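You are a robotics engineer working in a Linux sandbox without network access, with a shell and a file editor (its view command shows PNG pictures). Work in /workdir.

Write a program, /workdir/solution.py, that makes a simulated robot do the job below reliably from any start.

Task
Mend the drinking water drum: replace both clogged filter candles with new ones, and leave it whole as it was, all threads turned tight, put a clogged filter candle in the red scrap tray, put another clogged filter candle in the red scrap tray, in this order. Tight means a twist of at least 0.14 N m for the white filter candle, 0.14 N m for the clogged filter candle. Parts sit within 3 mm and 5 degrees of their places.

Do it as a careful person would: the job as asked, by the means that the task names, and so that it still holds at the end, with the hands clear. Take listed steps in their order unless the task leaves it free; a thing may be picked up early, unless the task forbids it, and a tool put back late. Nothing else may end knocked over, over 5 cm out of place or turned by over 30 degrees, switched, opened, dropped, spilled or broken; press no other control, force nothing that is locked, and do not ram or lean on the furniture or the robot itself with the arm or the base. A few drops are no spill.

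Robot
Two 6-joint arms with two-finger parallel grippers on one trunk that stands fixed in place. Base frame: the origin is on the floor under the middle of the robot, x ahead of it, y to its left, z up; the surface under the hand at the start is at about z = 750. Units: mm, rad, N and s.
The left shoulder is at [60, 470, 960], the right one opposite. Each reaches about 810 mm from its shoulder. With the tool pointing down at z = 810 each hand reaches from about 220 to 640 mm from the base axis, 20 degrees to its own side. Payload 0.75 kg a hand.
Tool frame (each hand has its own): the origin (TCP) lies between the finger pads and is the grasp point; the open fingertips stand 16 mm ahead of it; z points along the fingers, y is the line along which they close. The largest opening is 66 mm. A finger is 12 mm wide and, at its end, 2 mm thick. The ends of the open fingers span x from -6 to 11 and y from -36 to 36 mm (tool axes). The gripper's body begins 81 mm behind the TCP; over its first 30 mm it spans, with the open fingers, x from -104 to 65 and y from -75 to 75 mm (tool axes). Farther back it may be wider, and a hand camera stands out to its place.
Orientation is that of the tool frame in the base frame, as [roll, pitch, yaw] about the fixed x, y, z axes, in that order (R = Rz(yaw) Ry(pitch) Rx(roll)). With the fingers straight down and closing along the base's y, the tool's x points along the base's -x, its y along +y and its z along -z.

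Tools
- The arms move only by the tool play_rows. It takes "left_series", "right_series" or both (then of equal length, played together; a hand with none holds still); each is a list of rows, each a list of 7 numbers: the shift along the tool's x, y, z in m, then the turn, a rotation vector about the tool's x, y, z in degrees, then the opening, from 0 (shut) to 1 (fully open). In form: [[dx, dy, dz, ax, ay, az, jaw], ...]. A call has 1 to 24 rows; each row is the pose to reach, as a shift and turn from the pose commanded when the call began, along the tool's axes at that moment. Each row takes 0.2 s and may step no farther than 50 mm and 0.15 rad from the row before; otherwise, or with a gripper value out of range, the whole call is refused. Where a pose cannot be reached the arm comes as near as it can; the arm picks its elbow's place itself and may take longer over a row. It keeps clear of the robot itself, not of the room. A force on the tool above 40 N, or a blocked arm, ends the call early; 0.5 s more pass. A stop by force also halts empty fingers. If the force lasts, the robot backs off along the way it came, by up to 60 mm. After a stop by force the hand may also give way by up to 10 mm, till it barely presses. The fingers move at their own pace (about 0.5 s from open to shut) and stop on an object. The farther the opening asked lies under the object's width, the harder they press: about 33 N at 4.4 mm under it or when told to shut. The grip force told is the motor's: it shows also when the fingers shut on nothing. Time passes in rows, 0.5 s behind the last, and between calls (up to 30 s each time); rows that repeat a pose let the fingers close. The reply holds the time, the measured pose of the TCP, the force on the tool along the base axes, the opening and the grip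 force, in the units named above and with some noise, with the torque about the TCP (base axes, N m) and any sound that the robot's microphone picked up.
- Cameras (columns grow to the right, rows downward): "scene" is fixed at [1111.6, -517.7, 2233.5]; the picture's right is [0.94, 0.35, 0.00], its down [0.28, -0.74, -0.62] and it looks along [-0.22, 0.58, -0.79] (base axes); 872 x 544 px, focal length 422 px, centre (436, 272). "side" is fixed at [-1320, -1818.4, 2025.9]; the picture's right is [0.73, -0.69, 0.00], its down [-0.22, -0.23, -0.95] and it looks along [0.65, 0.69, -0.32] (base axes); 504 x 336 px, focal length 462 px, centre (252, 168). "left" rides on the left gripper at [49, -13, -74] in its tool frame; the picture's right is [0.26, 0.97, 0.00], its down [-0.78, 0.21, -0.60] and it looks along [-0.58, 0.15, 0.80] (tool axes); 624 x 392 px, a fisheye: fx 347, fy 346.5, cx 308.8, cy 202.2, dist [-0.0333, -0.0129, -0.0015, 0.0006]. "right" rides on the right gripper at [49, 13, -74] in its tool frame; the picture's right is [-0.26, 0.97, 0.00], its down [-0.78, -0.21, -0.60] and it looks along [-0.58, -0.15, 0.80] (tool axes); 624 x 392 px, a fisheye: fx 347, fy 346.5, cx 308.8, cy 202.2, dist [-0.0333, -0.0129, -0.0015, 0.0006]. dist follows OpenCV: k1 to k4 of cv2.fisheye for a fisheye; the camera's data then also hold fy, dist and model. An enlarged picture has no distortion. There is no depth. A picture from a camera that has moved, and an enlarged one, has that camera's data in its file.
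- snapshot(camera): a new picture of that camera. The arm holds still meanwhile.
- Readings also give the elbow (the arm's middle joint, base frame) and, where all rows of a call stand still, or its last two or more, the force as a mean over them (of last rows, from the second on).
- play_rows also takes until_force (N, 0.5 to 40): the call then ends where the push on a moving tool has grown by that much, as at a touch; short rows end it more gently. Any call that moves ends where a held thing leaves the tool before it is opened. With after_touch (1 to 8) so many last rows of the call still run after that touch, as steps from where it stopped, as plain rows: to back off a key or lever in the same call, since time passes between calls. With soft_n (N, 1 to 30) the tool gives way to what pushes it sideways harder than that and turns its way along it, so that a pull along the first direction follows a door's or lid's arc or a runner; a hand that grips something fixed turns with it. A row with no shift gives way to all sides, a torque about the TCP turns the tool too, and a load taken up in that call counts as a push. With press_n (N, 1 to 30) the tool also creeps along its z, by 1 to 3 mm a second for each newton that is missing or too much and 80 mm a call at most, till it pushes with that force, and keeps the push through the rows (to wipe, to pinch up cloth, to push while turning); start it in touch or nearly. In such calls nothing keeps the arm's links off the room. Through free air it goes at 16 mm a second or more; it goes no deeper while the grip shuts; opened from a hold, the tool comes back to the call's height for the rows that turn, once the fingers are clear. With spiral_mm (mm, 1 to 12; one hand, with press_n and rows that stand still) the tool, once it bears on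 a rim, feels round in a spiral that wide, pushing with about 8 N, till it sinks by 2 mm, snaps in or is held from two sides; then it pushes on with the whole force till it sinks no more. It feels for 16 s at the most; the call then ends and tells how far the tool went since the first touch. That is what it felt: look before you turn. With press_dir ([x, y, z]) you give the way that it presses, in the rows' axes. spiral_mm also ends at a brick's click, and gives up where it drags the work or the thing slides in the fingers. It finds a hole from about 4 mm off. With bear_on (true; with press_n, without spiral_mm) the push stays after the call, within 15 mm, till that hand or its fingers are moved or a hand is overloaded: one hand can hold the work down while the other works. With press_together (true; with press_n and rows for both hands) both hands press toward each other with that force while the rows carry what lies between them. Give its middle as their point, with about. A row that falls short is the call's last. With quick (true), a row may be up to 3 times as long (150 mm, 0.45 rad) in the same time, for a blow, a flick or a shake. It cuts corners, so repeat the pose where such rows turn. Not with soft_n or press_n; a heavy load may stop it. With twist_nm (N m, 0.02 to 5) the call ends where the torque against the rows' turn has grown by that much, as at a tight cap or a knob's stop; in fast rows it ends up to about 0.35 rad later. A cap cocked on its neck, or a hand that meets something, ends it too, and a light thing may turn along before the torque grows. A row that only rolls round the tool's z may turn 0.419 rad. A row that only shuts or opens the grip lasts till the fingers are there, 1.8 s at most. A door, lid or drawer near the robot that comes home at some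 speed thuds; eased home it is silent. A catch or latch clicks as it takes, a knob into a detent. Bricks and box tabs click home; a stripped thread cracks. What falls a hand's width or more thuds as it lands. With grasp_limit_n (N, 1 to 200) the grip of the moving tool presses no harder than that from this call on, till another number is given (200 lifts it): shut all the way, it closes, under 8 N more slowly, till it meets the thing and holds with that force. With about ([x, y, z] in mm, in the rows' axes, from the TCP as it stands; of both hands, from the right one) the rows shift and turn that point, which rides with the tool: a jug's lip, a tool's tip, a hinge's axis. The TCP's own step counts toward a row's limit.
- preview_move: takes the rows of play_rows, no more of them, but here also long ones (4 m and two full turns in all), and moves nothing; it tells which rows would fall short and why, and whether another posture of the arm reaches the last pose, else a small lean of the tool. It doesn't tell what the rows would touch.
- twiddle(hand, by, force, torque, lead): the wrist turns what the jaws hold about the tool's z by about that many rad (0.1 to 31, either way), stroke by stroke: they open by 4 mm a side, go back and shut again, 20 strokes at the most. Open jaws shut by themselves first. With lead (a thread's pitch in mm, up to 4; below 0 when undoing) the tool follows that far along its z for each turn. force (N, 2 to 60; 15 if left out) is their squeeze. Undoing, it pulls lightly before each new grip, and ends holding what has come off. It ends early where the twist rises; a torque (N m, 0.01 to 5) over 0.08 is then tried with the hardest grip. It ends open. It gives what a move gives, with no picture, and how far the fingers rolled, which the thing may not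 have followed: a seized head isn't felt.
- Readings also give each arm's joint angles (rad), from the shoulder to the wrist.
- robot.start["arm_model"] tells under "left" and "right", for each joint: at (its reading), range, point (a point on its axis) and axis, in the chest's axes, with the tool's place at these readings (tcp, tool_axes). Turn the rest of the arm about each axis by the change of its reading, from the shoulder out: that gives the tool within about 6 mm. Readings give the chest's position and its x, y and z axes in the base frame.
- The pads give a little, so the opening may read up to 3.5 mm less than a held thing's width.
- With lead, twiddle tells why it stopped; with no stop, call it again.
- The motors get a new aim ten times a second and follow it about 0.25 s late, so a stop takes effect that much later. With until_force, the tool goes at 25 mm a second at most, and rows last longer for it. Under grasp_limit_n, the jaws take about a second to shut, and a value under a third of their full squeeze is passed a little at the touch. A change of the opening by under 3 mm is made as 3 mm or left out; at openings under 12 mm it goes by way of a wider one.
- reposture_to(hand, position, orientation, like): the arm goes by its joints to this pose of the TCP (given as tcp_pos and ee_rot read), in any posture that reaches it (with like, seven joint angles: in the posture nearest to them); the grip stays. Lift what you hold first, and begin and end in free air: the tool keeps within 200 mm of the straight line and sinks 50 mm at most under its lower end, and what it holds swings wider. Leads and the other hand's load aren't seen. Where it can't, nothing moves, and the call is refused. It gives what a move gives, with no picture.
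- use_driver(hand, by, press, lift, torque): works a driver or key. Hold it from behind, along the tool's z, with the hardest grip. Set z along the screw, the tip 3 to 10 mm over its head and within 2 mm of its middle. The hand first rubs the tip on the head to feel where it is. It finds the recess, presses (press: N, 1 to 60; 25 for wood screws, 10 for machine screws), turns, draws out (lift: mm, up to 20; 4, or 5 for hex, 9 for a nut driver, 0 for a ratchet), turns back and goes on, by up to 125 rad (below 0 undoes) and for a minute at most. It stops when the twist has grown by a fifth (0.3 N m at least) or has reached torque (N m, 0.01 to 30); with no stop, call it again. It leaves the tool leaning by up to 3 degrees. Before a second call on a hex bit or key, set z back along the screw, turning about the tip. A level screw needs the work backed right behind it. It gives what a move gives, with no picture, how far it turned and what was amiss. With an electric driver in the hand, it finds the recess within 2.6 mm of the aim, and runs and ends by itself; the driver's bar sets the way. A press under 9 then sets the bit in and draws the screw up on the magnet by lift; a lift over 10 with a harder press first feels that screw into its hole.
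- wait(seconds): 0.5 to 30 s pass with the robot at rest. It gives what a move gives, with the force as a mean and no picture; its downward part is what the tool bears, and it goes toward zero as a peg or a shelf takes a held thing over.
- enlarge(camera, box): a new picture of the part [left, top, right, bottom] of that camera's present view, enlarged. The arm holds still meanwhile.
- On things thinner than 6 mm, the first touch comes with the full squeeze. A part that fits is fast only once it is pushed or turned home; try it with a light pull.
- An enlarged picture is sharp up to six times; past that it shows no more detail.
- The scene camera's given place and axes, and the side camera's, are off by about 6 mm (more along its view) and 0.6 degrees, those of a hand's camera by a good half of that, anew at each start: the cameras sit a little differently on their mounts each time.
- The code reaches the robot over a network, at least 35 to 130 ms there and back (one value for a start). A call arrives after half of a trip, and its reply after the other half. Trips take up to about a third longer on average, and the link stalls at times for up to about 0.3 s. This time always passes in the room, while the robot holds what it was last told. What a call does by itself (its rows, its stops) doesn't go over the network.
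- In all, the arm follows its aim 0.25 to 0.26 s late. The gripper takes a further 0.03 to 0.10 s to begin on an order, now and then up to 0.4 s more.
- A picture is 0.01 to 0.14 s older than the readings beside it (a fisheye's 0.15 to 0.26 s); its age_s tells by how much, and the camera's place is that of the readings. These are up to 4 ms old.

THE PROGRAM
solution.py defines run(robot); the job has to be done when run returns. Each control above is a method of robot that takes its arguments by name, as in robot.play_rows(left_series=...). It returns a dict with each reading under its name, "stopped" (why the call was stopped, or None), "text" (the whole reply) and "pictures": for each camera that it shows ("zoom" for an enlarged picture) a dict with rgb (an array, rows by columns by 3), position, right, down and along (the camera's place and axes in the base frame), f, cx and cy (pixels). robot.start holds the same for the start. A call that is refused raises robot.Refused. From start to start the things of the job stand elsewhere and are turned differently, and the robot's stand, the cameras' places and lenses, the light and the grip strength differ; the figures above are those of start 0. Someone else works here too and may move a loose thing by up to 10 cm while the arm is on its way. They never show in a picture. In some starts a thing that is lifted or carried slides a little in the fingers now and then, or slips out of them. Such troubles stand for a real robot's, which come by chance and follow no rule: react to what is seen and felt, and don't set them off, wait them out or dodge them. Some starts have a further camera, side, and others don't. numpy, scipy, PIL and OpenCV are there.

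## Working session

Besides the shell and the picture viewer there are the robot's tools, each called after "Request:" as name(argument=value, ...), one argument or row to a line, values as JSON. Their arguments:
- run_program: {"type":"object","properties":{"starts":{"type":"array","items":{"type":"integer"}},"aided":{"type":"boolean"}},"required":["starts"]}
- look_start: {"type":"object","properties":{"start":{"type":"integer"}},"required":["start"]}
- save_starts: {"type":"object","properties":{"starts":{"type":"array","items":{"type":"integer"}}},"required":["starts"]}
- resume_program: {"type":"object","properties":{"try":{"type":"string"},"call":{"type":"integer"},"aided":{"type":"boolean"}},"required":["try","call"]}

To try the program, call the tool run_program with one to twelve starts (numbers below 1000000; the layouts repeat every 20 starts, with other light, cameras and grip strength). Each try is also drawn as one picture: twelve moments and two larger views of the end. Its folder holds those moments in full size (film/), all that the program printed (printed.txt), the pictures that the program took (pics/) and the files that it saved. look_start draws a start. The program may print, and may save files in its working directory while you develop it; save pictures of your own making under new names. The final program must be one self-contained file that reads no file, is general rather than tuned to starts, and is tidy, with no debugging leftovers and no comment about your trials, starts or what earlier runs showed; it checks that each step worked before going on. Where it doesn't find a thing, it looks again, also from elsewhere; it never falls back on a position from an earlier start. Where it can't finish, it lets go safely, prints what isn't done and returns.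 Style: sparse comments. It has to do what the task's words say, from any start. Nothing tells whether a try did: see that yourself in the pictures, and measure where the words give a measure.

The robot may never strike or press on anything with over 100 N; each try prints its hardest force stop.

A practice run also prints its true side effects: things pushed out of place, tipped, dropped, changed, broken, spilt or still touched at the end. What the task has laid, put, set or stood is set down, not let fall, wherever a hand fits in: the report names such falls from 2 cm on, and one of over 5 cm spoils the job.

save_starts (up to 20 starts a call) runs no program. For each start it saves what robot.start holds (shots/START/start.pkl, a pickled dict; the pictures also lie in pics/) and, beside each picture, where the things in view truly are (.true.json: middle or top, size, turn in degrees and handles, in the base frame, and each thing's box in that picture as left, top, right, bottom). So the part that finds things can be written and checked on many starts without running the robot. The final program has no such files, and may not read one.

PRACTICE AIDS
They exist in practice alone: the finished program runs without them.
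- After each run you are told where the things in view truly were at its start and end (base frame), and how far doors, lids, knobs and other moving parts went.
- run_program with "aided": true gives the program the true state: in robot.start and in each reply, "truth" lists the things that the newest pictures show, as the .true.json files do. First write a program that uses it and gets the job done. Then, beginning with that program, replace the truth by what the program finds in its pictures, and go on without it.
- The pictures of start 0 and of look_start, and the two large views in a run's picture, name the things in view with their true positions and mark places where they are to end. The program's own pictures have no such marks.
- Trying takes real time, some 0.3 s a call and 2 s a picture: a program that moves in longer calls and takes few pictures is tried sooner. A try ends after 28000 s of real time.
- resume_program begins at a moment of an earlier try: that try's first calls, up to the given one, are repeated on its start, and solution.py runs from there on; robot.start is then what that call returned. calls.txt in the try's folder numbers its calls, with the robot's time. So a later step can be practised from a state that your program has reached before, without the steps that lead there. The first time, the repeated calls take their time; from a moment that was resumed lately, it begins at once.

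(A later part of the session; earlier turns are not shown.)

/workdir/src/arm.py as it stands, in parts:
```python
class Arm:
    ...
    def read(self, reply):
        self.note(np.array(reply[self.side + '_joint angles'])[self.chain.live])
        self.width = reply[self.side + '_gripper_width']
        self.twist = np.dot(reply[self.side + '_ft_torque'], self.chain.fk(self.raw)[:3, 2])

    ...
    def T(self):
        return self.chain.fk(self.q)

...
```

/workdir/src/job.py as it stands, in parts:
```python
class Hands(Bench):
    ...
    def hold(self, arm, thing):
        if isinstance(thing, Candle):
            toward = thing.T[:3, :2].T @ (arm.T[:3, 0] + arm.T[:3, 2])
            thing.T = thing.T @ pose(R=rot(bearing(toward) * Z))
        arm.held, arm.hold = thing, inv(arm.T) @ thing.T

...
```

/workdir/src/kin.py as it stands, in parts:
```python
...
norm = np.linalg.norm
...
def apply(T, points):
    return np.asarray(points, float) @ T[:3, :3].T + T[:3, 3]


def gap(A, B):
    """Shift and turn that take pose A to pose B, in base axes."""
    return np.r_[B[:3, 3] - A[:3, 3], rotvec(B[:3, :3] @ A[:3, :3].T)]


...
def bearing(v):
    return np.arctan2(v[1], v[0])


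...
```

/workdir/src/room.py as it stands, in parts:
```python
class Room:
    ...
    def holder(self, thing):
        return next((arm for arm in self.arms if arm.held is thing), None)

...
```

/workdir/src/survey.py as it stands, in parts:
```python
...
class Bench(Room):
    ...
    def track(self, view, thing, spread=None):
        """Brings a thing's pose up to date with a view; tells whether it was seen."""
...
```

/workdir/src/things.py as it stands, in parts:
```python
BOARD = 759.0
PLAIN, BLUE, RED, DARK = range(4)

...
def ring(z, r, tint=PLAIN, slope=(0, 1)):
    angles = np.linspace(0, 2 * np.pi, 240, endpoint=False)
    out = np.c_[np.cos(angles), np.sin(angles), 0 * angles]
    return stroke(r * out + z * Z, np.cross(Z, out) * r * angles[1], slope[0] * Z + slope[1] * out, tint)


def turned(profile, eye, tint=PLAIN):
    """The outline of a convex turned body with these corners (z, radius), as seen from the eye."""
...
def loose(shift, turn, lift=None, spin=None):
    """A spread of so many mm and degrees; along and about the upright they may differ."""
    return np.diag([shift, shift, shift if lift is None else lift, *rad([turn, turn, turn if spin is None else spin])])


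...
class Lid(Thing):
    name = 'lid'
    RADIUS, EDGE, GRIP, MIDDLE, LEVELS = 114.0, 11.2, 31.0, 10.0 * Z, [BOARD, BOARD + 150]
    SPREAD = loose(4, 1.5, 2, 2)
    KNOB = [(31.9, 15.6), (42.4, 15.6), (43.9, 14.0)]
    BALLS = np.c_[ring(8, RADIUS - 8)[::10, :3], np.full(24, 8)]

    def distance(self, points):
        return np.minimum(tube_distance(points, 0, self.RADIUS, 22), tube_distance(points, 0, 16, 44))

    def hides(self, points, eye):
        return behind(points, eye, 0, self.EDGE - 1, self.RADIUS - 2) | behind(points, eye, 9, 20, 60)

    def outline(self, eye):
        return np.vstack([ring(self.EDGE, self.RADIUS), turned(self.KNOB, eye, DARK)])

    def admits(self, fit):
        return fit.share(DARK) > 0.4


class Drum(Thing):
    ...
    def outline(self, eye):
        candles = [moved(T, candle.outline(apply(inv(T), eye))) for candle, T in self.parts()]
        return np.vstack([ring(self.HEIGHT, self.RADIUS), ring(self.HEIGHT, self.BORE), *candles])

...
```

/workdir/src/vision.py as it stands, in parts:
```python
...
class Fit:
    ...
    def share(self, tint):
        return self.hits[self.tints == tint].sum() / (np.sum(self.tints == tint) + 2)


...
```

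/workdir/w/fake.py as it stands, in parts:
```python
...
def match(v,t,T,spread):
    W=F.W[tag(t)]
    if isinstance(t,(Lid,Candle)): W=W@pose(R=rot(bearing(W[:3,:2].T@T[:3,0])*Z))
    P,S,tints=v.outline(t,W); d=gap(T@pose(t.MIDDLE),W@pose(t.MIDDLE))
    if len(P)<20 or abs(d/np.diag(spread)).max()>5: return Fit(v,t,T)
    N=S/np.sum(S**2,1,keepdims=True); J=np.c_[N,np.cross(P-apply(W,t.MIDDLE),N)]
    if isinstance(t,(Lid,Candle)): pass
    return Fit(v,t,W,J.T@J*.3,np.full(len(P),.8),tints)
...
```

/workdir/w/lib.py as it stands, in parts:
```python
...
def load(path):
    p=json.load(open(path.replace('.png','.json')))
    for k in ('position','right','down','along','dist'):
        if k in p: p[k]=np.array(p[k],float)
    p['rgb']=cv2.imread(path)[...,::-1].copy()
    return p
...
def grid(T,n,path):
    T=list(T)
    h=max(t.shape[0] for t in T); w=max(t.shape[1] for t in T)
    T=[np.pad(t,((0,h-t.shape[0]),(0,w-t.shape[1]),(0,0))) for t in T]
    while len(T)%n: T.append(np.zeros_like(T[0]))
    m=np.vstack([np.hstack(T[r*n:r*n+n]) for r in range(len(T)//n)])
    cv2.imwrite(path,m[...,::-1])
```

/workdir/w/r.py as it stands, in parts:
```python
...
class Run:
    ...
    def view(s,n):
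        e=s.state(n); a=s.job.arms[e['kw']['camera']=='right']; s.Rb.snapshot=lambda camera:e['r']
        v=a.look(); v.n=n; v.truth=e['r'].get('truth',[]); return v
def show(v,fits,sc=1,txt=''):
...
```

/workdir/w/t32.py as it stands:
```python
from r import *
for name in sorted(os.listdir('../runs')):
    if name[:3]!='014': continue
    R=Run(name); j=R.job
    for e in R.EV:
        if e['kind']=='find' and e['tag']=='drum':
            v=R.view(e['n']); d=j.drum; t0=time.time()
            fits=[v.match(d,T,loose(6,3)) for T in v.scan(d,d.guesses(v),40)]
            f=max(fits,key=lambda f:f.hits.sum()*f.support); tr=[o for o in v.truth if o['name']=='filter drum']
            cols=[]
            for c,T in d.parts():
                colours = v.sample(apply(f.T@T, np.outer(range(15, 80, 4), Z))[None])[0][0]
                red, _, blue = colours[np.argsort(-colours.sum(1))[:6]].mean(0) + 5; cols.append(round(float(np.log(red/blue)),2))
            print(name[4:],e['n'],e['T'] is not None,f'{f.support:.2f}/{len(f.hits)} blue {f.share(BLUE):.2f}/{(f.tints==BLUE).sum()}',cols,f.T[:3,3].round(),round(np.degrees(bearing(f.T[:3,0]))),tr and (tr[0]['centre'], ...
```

```bash
cd /workdir/w; cat > t33.py <<'E'
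from r import *
for name in sorted(os.listdir('../runs')):
    if name[:3] not in('013','014') or name=='014_start25': continue
    start,LOG,EV=pickle.load(open(f'../runs/{name}/log.pkl','rb')); out=[]; sup=[]
    for e in EV:
        if e['kind']!='track': continue
        st=LOG[e['n']-1]
        if not any(a['held']==e['tag'] for a in st['arms'].values()): continue
        d=gap(e['prior'],e['T']); ang=np.degrees(np.arccos(min(1,e['prior'][:3,2]@e['T'][:3,2])))
        m=apply(e['T'],60*Z*(e['tag']!='lid'))-apply(e['prior'],60*Z*(e['tag']!='lid'))
        sup.append(round(e['support'],2))
        if norm(m)>3.5 or ang>3 or e['support']<0.58: out.append(f"#{e['n']} {e['tag']} {st['who'][-3]} {norm(m):.1f}mm {ang:.1f}deg s{e['support']:.2f}")
    print(name,len(sup),min(sup),out)
E
python t33.py; grep -l "slipped" ../runs/01[34]*/log.txt
```

```text
013_start0 41 0.56 ['#116 clogged0 fetch 5.6mm 2.2deg s0.81', '#125 clogged0 close_on 7.0mm 0.3deg s0.84', '#169 new0 close_on 5.5mm 0.5deg s0.73', '#319 clogged1 fetch 4.3mm 1.0deg s0.86', '#326 clogged1 close_on 6.1mm 0.2deg s0.86', '#370 new1 close_on 3.7mm 0.2deg s0.74', '#396 new1 gauge 0.0mm 0.0deg s0.56', '#402 new1 gauge 0.1mm 0.0deg s0.57']
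013_start1 37 0.35 ['#119 clogged0 close_on 8.1mm 0.8deg s0.83', '#121 clogged0 close_on 4.7mm 0.3deg s0.90', '#135 clogged0 lay_aside 3.5mm 1.0deg s0.85', '#399 clogged1 close_on 7.2mm 0.7deg s0.82', '#401 clogged1 close_on 3.7mm 0.7deg s0.83', '#460 new1 put_in 4.3mm 5.4deg s0.38', '#462 new1 put_in 5.5mm 3.4deg s0.36', '#464 new1 put_in 5.0mm 6.1deg s0.41', '#466 new1 put_in 6.2mm 3.3deg s0.35']
013_start10 38 0.61 ['#127 clogged0 fetch 11.6mm 5.2deg s0.76', '#135 clogged0 close_on 9.0mm 9.8deg s0.86', '#469 clogged1 fetch 9.3mm 1.3deg s0.75', '#478 clogged1 close_on 5.8mm 6.8deg s0.78', '#490 clogged1 lay_aside 3.9mm 0.5deg s0.76', '#520 new1 close_on 3.5mm 2.4deg s0.61']
013_start19 39 0.64 ['#133 clogged0 close_on 3.8mm 0.4deg s0.85', '#322 clogged1 fetch 3.7mm 0.3deg s0.86']
013_start2 51 0.1 ['#127 clogged0 close_on 4.0mm 1.0deg s0.84', '#129 clogged0 close_on 4.0mm 1.0deg s0.86', '#169 new0 fetch 1.0mm 3.1deg s0.87', '#178 new0 close_on 8.8mm 0.7deg s0.72', '#180 new0 close_on 7.5mm 0.3deg s0.76', '#436 new1 close_on 8.6mm 0.9deg s0.70', '#438 new1 close_on 7.0mm 0.6deg s0.76', '#653 clogged0 scrap 8.1mm 9.2deg s0.23', '#655 clogged0 scrap 4.1mm 1.2deg s0.10']
013_start8 42 0.63 ['#125 clogged0 fetch 3.5mm 2.7deg s0.79', '#131 clogged0 close_on 9.3mm 6.3deg s0.84', '#179 new0 close_on 4.1mm 0.3deg s0.74', '#199 new0 put_in 4.0mm 3.0deg s0.78', '#322 clogged1 fetch 5.0mm 1.0deg s0.85', '#378 new1 close_on 8.1mm 0.5deg s0.63', '#380 new1 close_on 6.3mm 0.5deg s0.63', '#415 new1 gauge 1.3mm 3.2deg s0.72']
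014_start20 39 0.54 ['#213 new0 put_in 0.3mm 0.1deg s0.55', '#220 new0 put_in 0.1mm 0.1deg s0.55', '#222 new0 put_in 0.1mm 0.1deg s0.54', '#224 new0 put_in 0.4mm 0.7deg s0.55']
014_start21 41 0.64 ['#145 clogged0 close_on 4.4mm 0.7deg s0.82', '#185 new0 close_on 5.1mm 0.7deg s0.69', '#531 clogged1 close_on 4.5mm 0.5deg s0.77', '#571 new1 close_on 5.3mm 0.7deg s0.69']
014_start22 2 0.79 []
014_start26 38 0.7 []
014_start27 16 0.63 ['#140 clogged0 close_on 5.0mm 0.5deg s0.85', '#190 new0 close_on 5.5mm 0.4deg s0.66']
014_start30 44 0.54 ['#168 clogged0 lay_aside 4.4mm 0.7deg s0.85', '#193 new0 fetch 7.6mm 2.0deg s0.86', '#209 new0 put_in 0.1mm 0.0deg s0.54', '#594 new1 put_in 1.8mm 4.1deg s0.68', '#824 clogged0 scrap 0.5mm 4.5deg s0.82']
014_start31 40 0.5 ['#142 clogged0 fetch 4.9mm 0.3deg s0.85', '#216 new0 put_in 0.3mm 0.3deg s0.54', '#218 new0 put_in 0.1mm 0.0deg s0.54', '#225 new0 put_in 0.1mm 0.1deg s0.54', '#230 new0 put_in 0.0mm 0.0deg s0.52', '#232 new0 put_in 0.2mm 0.6deg s0.54', '#549 clogged1 fetch 3.6mm 0.4deg s0.83', '#633 new1 put_in 0.1mm 0.1deg s0.50', '#635 new1 put_in 0.1mm 0.1deg s0.56', '#640 new1 put_in 0.1mm 0.1deg s0.51', '#647 new1 put_in 0.1mm 0.1deg s0.52', '#650 new1 put_in 0.1mm 0.1deg s0.54', '#655 new1 put_in 0.1mm 0.1deg s0.53', '#657 new1 put_in 0.3mm 0.7deg s0.55']
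014_start32 41 0.62 ['#145 clogged0 close_on 5.4mm 0.8deg s0.84', '#482 clogged1 close_on 5.0mm 0.6deg s0.82', '#498 clogged1 lay_aside 2.5mm 4.0deg s0.76', '#705 clogged1 scrap 3.1mm 6.5deg s0.80']
014_start39 2 0.72 ['#55 lid carry_lid 6.9mm 0.2deg s0.76']
../runs/013_start10/log.txt
```

```bash
cd /workdir/w; cat > t34.py <<'E'
from r import *
ims=[]
for name,n,tag in [('013_start1',460,'new1'),('013_start2',653,'clogged0'),('013_start10',127,'clogged0'),('014_start25',219,'new0')]:
    R=Run(name); v=R.view(n); j=R.job; t=R.T[tag]; arm=j.holder(t); h0=arm.hold.copy(); t0=time.time()
    ok=j.track(v,t); f=v.match(t,t.T,loose(.5,.3))
    tr=min((o for o in v.truth if 'candle' in o['name']),key=lambda o:norm(np.array(o['centre'])-t.middle))
    print(name,n,ok,f.support,apply(t.T,63.5*Z).round(),np.degrees(np.arccos(abs(t.T[2,2]))).round(1),tr['centre'],tr['tilt'],'slide',gap(h0,arm.hold)*[1,1,1,57,57,57],apply(arm.hold,23*Z),time.time()-t0)
    ims.append(show(v,[f],1))
grid(ims,2,'o.png')
E
python t34.py
```

```text
013_start1 460 False 0.09989789 [ 356. -129.  874.] 39.7 [356.0, -137.0, 888.0] 75 slide [0. 0. 0. 0. 0. 0.] [ 1.56 -0.03 -0.37] 2.8494036197662354
013_start2 653 False 0.092779145 [ 495. -236. 1070.] 72.3 [509.0, -233.0, 1076.0] 61 slide [0. 0. 0. 0. 0. 0.] [ 39.59  -1.06 -22.69] 2.889594554901123
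013_start10 127 True 0.7866455 [ 504.  115. 1008.] 16.5 [502.0, 113.0, 1007.0] 17 slide [-1.35 -8.06 -1.37  2.84  4.31 -0.19] [-6.17 -0.27 19.07] 0.10734057426452637
014_start25 219 False 0.40496972 [ 444.  308. 1003.] 12.3 [454.0, 318.0, 1002.0] 18 slide [0. 0. 0. 0. 0. 0.] [2.87 0.34 5.71] 2.799525499343872
```

View /workdir/w/o.png

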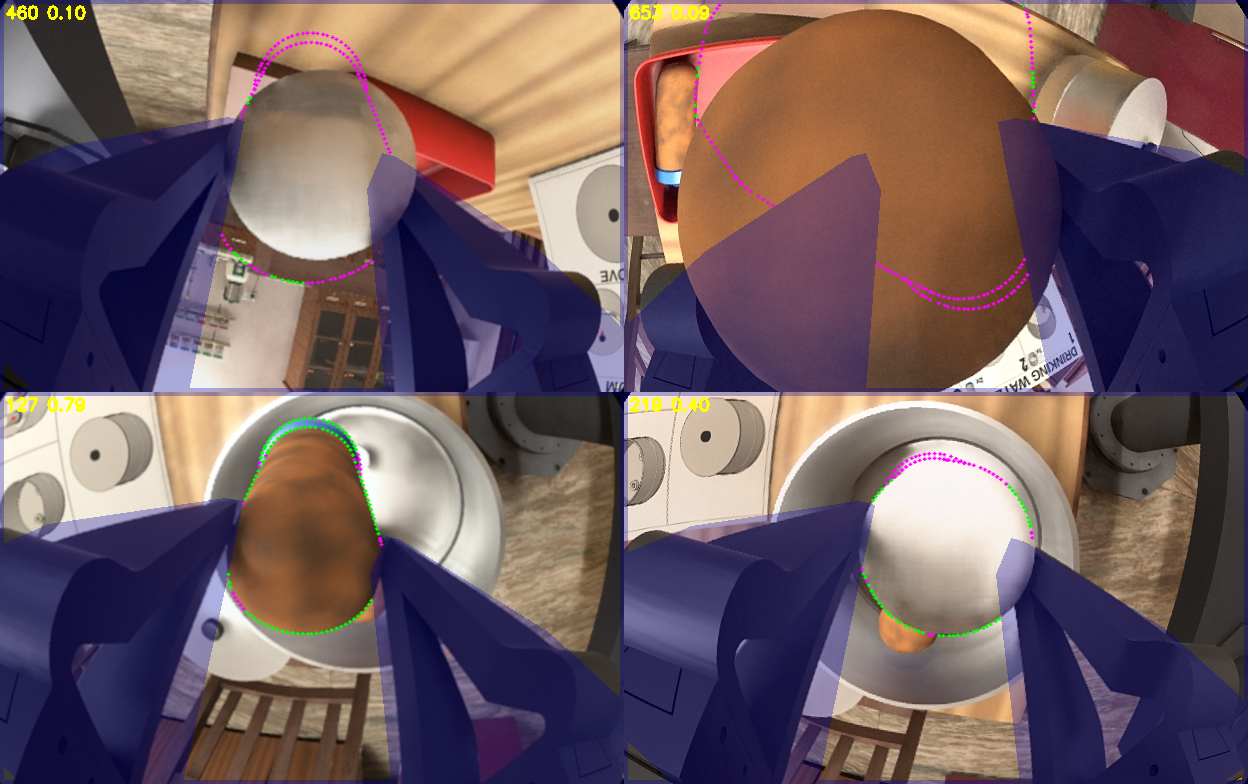

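```bash
cd /workdir/w; cat > t35.py <<'E'
from r import *
for name in sorted(os.listdir('../runs')):
    if name[:3] not in sys.argv[1:]: continue
    start,LOG,EV=pickle.load(open(f'../runs/{name}/log.pkl','rb')); seq=[]
    for e in LOG:
        if 'snug' in e['who'] and e['who'][-1]=='roll' and e['who'][-2]=='snug':
            r=e['r']; tw=-np.dot(r['left_ft_torque'],Rotation.from_euler('xyz',r['left_ee_rot']).as_matrix()[:,2]); seq.append((int(round(tw*100)),r['left_joint angles'][6],norm(r['left_force'])))
        elif seq and 'snug' not in e['who']:
            print(name[4:],e['n'],len(seq),' '.join(str(s[0]) for s in seq[-34:]),'| maxF',round(max(s[2] for s in seq))); seq=[]
E
python t35.py 014
```

```text
start20 336 50 12 15 22 24 18 22 29 21 28 25 28 36 25 27 24 33 31 27 36 30 30 33 33 37 34 30 25 26 25 27 27 25 46 43 | maxF 29
start20 415 45 29 24 26 26 25 26 27 23 23 25 27 33 26 32 26 28 30 25 27 28 32 29 28 28 29 26 32 27 29 34 34 38 50 46 | maxF 29
start20 664 47 17 30 29 19 19 23 31 24 30 24 29 31 25 23 34 33 39 38 29 33 30 37 28 35 38 37 40 36 39 29 29 36 45 51 | maxF 30
start21 353 68 26 31 28 29 31 31 17 32 29 35 30 29 23 30 29 30 17 28 27 28 24 31 37 37 35 39 32 21 35 44 35 36 40 39 | maxF 36
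start21 436 49 29 20 24 31 29 18 27 30 32 28 27 30 28 34 34 26 31 32 36 37 33 35 35 34 35 20 33 34 31 36 23 37 47 45 | maxF 36
start21 713 41 4 3 -2 3 5 13 11 11 14 20 18 17 23 21 22 23 22 27 26 30 27 30 29 27 33 30 32 24 31 28 27 34 41 41 | maxF 33
start26 370 38 0 2 2 2 3 0 6 4 9 9 11 15 16 14 17 17 23 24 27 24 25 20 26 23 23 28 21 21 25 24 21 36 52 50 | maxF 31
start26 428 28 -3 0 2 5 2 3 11 10 15 10 16 19 21 22 19 19 23 24 27 23 19 20 26 26 26 30 54 47 | maxF 31
start26 678 35 2 2 3 8 6 4 6 3 7 13 12 13 8 20 21 22 20 20 23 15 18 27 27 27 26 25 29 30 26 26 31 38 55 49 | maxF 31
start27 313 47 14 17 15 14 19 19 20 22 20 25 29 26 27 27 28 30 26 36 27 27 31 35 31 29 32 33 34 29 30 30 41 36 55 52 | maxF 30
start27 397 50 24 24 25 26 23 25 24 25 24 30 26 33 27 31 31 29 29 31 32 30 33 37 33 33 34 31 35 34 35 31 30 34 43 41 | maxF 31
start30 333 47 20 19 20 19 21 25 27 24 28 30 26 27 27 32 28 30 30 33 29 32 32 33 34 31 33 29 29 33 32 29 42 37 50 54 | maxF 38
start30 389 26 6 8 10 5 8 9 10 16 15 16 20 17 21 22 25 23 27 27 24 28 28 27 25 27 26 4 | maxF 36
start30 424 15 33 31 30 32 35 33 28 31 28 30 27 31 36 51 46 | maxF 35
start30 729 46 11 12 18 17 18 24 23 25 21 26 28 27 25 28 28 25 31 32 33 34 31 32 31 30 33 29 29 25 26 31 30 30 47 49 | maxF 31
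start31 389 62 23 26 21 23 24 28 23 27 27 26 28 27 30 31 31 29 32 31 29 35 29 33 31 35 33 31 34 29 34 30 40 38 54 48 | maxF 34
start31 468 45 23 23 23 27 22 25 24 24 30 28 28 28 30 31 31 29 33 31 35 32 32 35 31 38 32 29 31 33 29 32 41 38 50 48 | maxF 32
start32 333 53 21 25 25 29 28 22 24 24 30 28 22 27 30 23 34 30 32 32 26 32 34 29 25 36 34 33 31 31 27 30 41 37 44 46 | maxF 36
start32 405 40 16 14 15 21 23 19 18 27 20 19 21 26 26 31 30 27 25 35 30 26 29 34 30 31 35 32 32 34 32 33 29 39 51 50 | maxF 33
start32 662 44 3 4 10 12 13 21 17 19 19 22 22 25 31 20 33 22 30 20 31 28 27 31 29 30 30 30 29 29 37 28 29 29 41 40 | maxF 35
```

```bash
cd /workdir; cp -r src old/src_ctx4; python - <<'E'
def sub(p,a,b,n=1):
    s=open(p).read(); assert s.count(a)>=1,(p,a); 
    if n==1: assert s.count(a)==1,(p,a,s.count(a))
    open(p,'w').write(s.replace(a,b))
T='src/things.py'
sub(T,'PLAIN, BLUE, RED, DARK = range(4)','PLAIN, BLUE, RED, KNOB, RIM = range(5)')
sub(T,'turned(self.KNOB, eye, DARK)','turned(self.HANDLE, eye, KNOB)')
sub(T,'    KNOB = [(31.9','    HANDLE = [(31.9')
sub(T,'fit.share(DARK)','fit.share(KNOB)')
sub(T,'[ring(self.HEIGHT, self.RADIUS), ring(self.HEIGHT, self.BORE), *candles]','[ring(self.HEIGHT, self.RADIUS, RIM), ring(self.HEIGHT, self.BORE, RIM), *candles]')
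E
cd w; sed -i "s/blue {f.share(BLUE):.2f}\/{(f.tints==BLUE).sum()}/blue {f.share(BLUE):.2f} body {f.share(PLAIN):.2f}\/{(f.tints==PLAIN).sum()}/; s/{g.share(BLUE):.2f}/{g.share(PLAIN):.2f}/" t32.py; python t32.py | cut -c1-220
```

```text
start20 75 True 0.73/343 blue 0.38 body 0.89/81 [0.89, 0.77] [429. 251. 759.] 90 ([430.0, 250.0, 838.0], -90.0) 3.5 ['0.58/0.17/158', '0.51/0.19/62', '0.73/0.88/89', '0.49/0.06/29']
start20 671 True 0.69/318 blue 0.39 body 0.58/55 [-0.0, 0.0] [434. 255. 759.] 89 ([435.0, 254.0, 838.0], -90.0) 3.2 ['0.69/0.59/89', '0.56/0.15/29', '0.54/0.01/120', '0.54/0.09/47']
start21 67 True 0.74/325 blue 0.37 body 0.88/63 [0.73, 0.64] [431. 148. 758.] 89 ([430.0, 150.0, 838.0], -90.0) 3.3 ['0.51/0.06/54', '0.52/0.10/74', '0.53/0.16/36', '0.51/0.02/164']
start21 720 True 0.71/323 blue 0.46 body 0.74/63 [-0.12, -0.12] [429. 154. 758.] 73 ([429.0, 156.0, 838.0], -106.0) 3.2 ['0.71/0.70/72', '0.51/0.11/37', '0.51/0.12/148', '0.67/0.69/73']
start22 76 False 0.51/325 blue 0.13 body 0.73/63 [0.75, 0.62] [522. 241. 760.] 89 ([530.0, 250.0, 838.0], -90.0) 3.2 ['0.49/0.66/89', '0.34/0.11/51', '0.34/0.06/158', '0.33/0.07/169']
start22 79 True 0.72/325 blue 0.31 body 0.84/57 [0.85, 0.76] [525. 248. 760.] 90 ([530.0, 250.0, 838.0], -90.0) 3.2 ['0.71/0.83/89', '0.57/0.11/33', '0.67/0.81/90', '0.56/0.13/55']
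start25 72 False 0.67/310 blue 0.14 body 0.85/57 [0.75, 0.72] [471. 349. 759.] 89 ([480.0, 350.0, 838.0], -90.0) 3.3 ['0.50/0.14/58', '0.51/0.08/169', '0.67/0.86/89', '0.50/0.07/137']
start25 74 True 0.72/310 blue 0.38 body 0.87/56 [0.86, 0.91] [472. 352. 759.] 89 ([480.0, 350.0, 838.0], -90.0) 3.2 ['0.72/0.89/89', '0.71/0.86/89', '0.55/0.09/32', '0.51/0.05/153']
start26 70 False 0.69/316 blue 0.25 body 0.88/63 [0.85, 0.77] [428. 204. 759.] 90 ([430.0, 200.0, 838.0], -90.0) 3.4 ['0.48/0.10/73', '0.47/0.05/56', '0.47/0.09/4', '0.36/0.07/153']
start26 72 False 0.59/319 blue 0.10 body 0.84/65 [0.7, 0.73] [426. 205. 759.] 90 ([430.0, 200.0, 838.0], -90.0) 3.5 ['0.39/0.08/121', '0.59/0.82/90', '0.56/0.73/89', '0.40/0.05/146']
start26 75 False 0.81/237 blue 0.45 body 0.82/46 [0.92, 0.43] [426. 202. 759.] 91 ([430.0, 200.0, 838.0], -90.0) 3.1 ['0.65/0.04/119', '0.64/0.05/25', '0.64/0.21/147', '0.80/0.79/90']
start26 78 False 0.68/255 blue 0.16 body 0.93/58 [0.76, 0.91] [430. 206. 760.] 90 ([430.0, 200.0, 838.0], -90.0) 3.4 ['0.54/0.20/28', '0.68/0.90/90', '0.48/0.11/123', '0.50/0.06/144']
start26 80 False 0.54/205 blue 0.54 body 0.42/28 [-0.0, 0.75] [429. 209. 751.] 90 ([430.0, 200.0, 838.0], -90.0) 3.2 ['0.42/0.17/30', '0.47/0.34/80', '0.54/0.42/90', '0.43/0.07/51']
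start26 82 False 0.52/279 blue 0.13 body 0.60/48 [0.72, 0.68] [430. 211. 760.] 93 ([430.0, 200.0, 838.0], -90.0) 3.0 ['0.51/0.55/88', '0.41/0.05/163', '0.42/0.05/4', '0.52/0.60/93']
start26 86 True 0.76/346 blue 0.28 body 0.91/87 [0.89, 1.01] [427. 207. 761.] 91 ([430.0, 200.0, 838.0], -90.0) 3.3 ['0.76/0.90/92', '0.61/0.13/30', '0.49/0.08/121', '0.53/0.03/62']
start26 686 True 0.63/317 blue 0.31 body 0.50/63 [0.01, 0.0] [423. 221. 759.] 110 ([423.0, 214.0, 838.0], -70.0) 3.2 ['0.50/0.11/96', '0.51/0.18/167', '0.49/0.03/83', '0.49/0.02/153']
start27 67 True 0.79/315 blue 0.41 body 0.89/57 [0.93, 0.87] [426. 353. 760.] 90 ([430.0, 350.0, 838.0], -90.0) 3.3 ['0.58/0.07/66', '0.78/0.88/90', '0.58/0.06/27', '0.60/0.15/144']
start30 67 True 0.67/301 blue 0.27 body 0.88/73 [0.76, 0.62] [532. 150. 759.] 89 ([530.0, 150.0, 838.0], -90.0) 3.3 ['0.68/0.89/89', '0.46/0.17/150', '0.38/0.08/22', '0.43/0.11/42']
start30 736 False 0.58/315 blue 0.23 body 0.59/55 [-0.01, -0.01] [539. 151. 759.] 94 ([536.0, 149.0, 838.0], -87.0) 3.4 ['0.44/0.08/42', '0.54/0.56/94', '0.43/0.07/66', '0.58/0.59/95']
start30 738 True 0.64/324 blue 0.26 body 0.66/64 [-0.01, -0.02] [538. 149. 759.] 93 ([536.0, 149.0, 838.0], -87.0) 3.4 ['0.64/0.66/93', '0.44/0.06/120', '0.48/0.09/12', '0.46/0.09/35']
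start31 67 False 0.70/319 blue 0.20 body 0.87/59 [0.87, 0.81] [480. 196. 758.] 89 ([480.0, 200.0, 838.0], -90.0) 3.5 ['0.69/0.87/89', '0.50/0.07/152', '0.69/0.85/89', '0.50/0.08/40']
start31 69 False 0.71/316 blue 0.17 body 0.88/61 [0.8, 0.91] [480. 197. 759.] 89 ([480.0, 200.0, 838.0], -90.0) 3.4 ['0.70/0.87/89', '0.51/0.10/10', '0.54/0.07/140', '0.70/0.83/90']
start31 72 True 0.83/253 blue 0.50 body 0.88/50 [0.96, 0.93] [482. 196. 760.] 90 ([480.0, 200.0, 838.0], -90.0) 2.8 ['0.66/0.25/146', '0.80/0.84/90', '0.82/0.83/91', '0.59/0.06/28']
start32 67 False 0.70/322 blue 0.23 body 0.89/62 [0.7, 0.65] [527. 299. 759.] 90 ([530.0, 300.0, 838.0], -90.0) 3.4 ['0.50/0.11/49', '0.50/0.06/154', '0.68/0.86/90', '0.49/0.03/21']
start32 69 False 0.72/324 blue 0.20 body 0.86/62 [0.65, 0.73] [529. 304. 759.] 91 ([530.0, 300.0, 838.0], -90.0) 3.4 ['0.57/0.23/105', '0.51/0.07/18', '0.53/0.06/45', '0.71/0.84/90']
start32 72 True 0.81/298 blue 0.39 body 0.91/49 [0.84, 0.82] [533. 299. 760.] 91 ([530.0, 300.0, 838.0], -90.0) 3.1 ['0.65/0.15/76', '0.63/0.20/150', '0.61/0.14/22', '0.63/0.07/118']
start32 669 True 0.68/326 blue 0.31 body 0.71/63 [-0.04, -0.04] [521. 305. 759.] 93 ([524.0, 305.0, 838.0], -88.0) 3.4 ['0.67/0.69/93', '0.50/0.10/166', '0.50/0.06/46', '0.68/0.71/93']
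start39 67 False 0.61/321 blue 0.13 body 0.82/60 [0.73, 0.73] [538. 344. 759.] 89 ([530.0, 350.0, 838.0], -90.0) 3.8 ['0.46/0.12/58', '0.46/0.12/170', '0.45/0.05/36', '0.60/0.79/89']
start39 69 False 0.68/328 blue 0.20 body 0.83/64 [0.78, 0.86] [539. 346. 759.] 89 ([530.0, 350.0, 838.0], -90.0) 3.7 ['0.50/0.13/107', '0.50/0.10/28', '0.49/0.12/147', '0.47/0.04/119']
start39 72 True 0.77/245 blue 0.50 body 0.90/53 [0.89, 0.85] [543. 343. 761.] 90 ([530.0, 350.0, 838.0], -90.0) 3.0 ['0.58/0.28/145', '0.58/0.27/146', '0.53/0.06/165', '0.74/0.87/89']
```

```bash
cd /workdir/w; cat > t36.py <<'E'
from r import *
import collections
S=collections.defaultdict(list)
for name in sorted(os.listdir('../runs')):
    if name[:3]!='014': continue
    R=Run(name); j=R.job
    for e in R.EV:
        if e['kind']=='track' and e['tag']=='drum':
            v=R.view(e['n']); d=j.drum; f=v.match(d,e['T'],loose(.3,.1)); tr=[o for o in v.truth if o['name']=='filter drum']
            err=(np.degrees(bearing(e['T'][:3,0]))-tr[0]['yaw']+90)%180-90 if tr else 0
            w=R.LOG[e['n']-1]['who']; key=w[-3]+':'+''.join('-' if not c else 'wc'[not c.new] for c in d.candles)
            S[key].append((f.share(PLAIN),(f.tints==PLAIN).sum(),f.support,err))
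for k,v in sorted(S.items()):
    v=np.array(v,float); print(k,len(v),'share',np.percentile(v[:,0],[0,10,50]),'n',np.percentile(v[:,1],[0,50]),'sup',np.percentile(v[:,2],[0,50]),'yawerr',np.percentile(v[:,3],[0,50,100]))
E
python t36.py
```

```text
_test:wc 7 share [0.76 0.76 0.82] n [59. 69.] sup [0.68 0.73] yawerr [-0.81 -0.29  0.23]
close_on:cc 71 share [0.89 0.91 0.93] n [66. 88.] sup [0.77 0.9 ] yawerr [-1.05  0.47  1.9 ]
close_on:w- 2 share [0.74 0.76 0.81] n [56. 64.] sup [0.74 0.75] yawerr [-0.76 -0.1   0.56]
close_on:wc 82 share [0.74 0.79 0.86] n [ 68.  105.5] sup [0.73 0.84] yawerr [-1.55  0.24  1.9 ]
close_on:ww 28 share [0.85 0.9  0.92] n [ 72. 134.] sup [0.76 0.82] yawerr [-1.44 -0.33  0.95]
fit:wc 7 share [0.74 0.75 0.82] n [58. 60.] sup [0.73 0.83] yawerr [0.17 0.77 1.6 ]
fit:ww 5 share [0.72 0.73 0.83] n [58. 88.] sup [0.73 0.81] yawerr [-0.15  0.83  1.13]
logged:-c 8 share [0.87 0.88 0.92] n [45. 52.] sup [0.76 0.86] yawerr [-1.93  0.03  1.64]
logged:w- 6 share [0. 0. 0.] n [0. 0.] sup [0.84 0.87] yawerr [-1.39  1.05  1.56]
loosen:cc 10 share [0.88 0.9  0.94] n [83. 92.] sup [0.82 0.88] yawerr [-1.59 -0.16  0.61]
loosen:wc 6 share [0.89 0.9  0.92] n [ 95. 108.] sup [0.84 0.85] yawerr [-0.78  0.45  0.7 ]
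put_in:-c 30 share [0.73 0.88 0.94] n [17.  68.5] sup [0.7  0.78] yawerr [-1.64  0.11  2.25]
put_in:w- 33 share [0.   0.11 0.78] n [ 0. 37.] sup [0.68 0.74] yawerr [-1.13  0.27  1.98]
seek:cc 10 share [0.85 0.87 0.89] n [49. 57.] sup [0.69 0.76] yawerr [-1.53 -0.25  1.36]
seek:ww 5 share [0.51 0.54 0.68] n [55. 63.] sup [0.64 0.68] yawerr [-1.27  0.01  0.99]
slide:cc 1 share [0.91 0.91 0.91] n [117. 117.] sup [0.79 0.79] yawerr [0.26 0.26 0.26]
slide:w- 1 share [0.85 0.85 0.85] n [64. 64.] sup [0.76 0.76] yawerr [0.84 0.84 0.84]
slide:wc 2 share [0.84 0.84 0.84] n [76.  82.5] sup [0.72 0.73] yawerr [-1.24 -0.58  0.08]
snug:wc 56 share [0.64 0.77 0.85] n [58. 65.] sup [0.59 0.77] yawerr [-1.05  0.56  1.95]
snug:ww 19 share [0.64 0.71 0.79] n [58. 74.] sup [0.69 0.77] yawerr [0.18 0.47 1.23]
```

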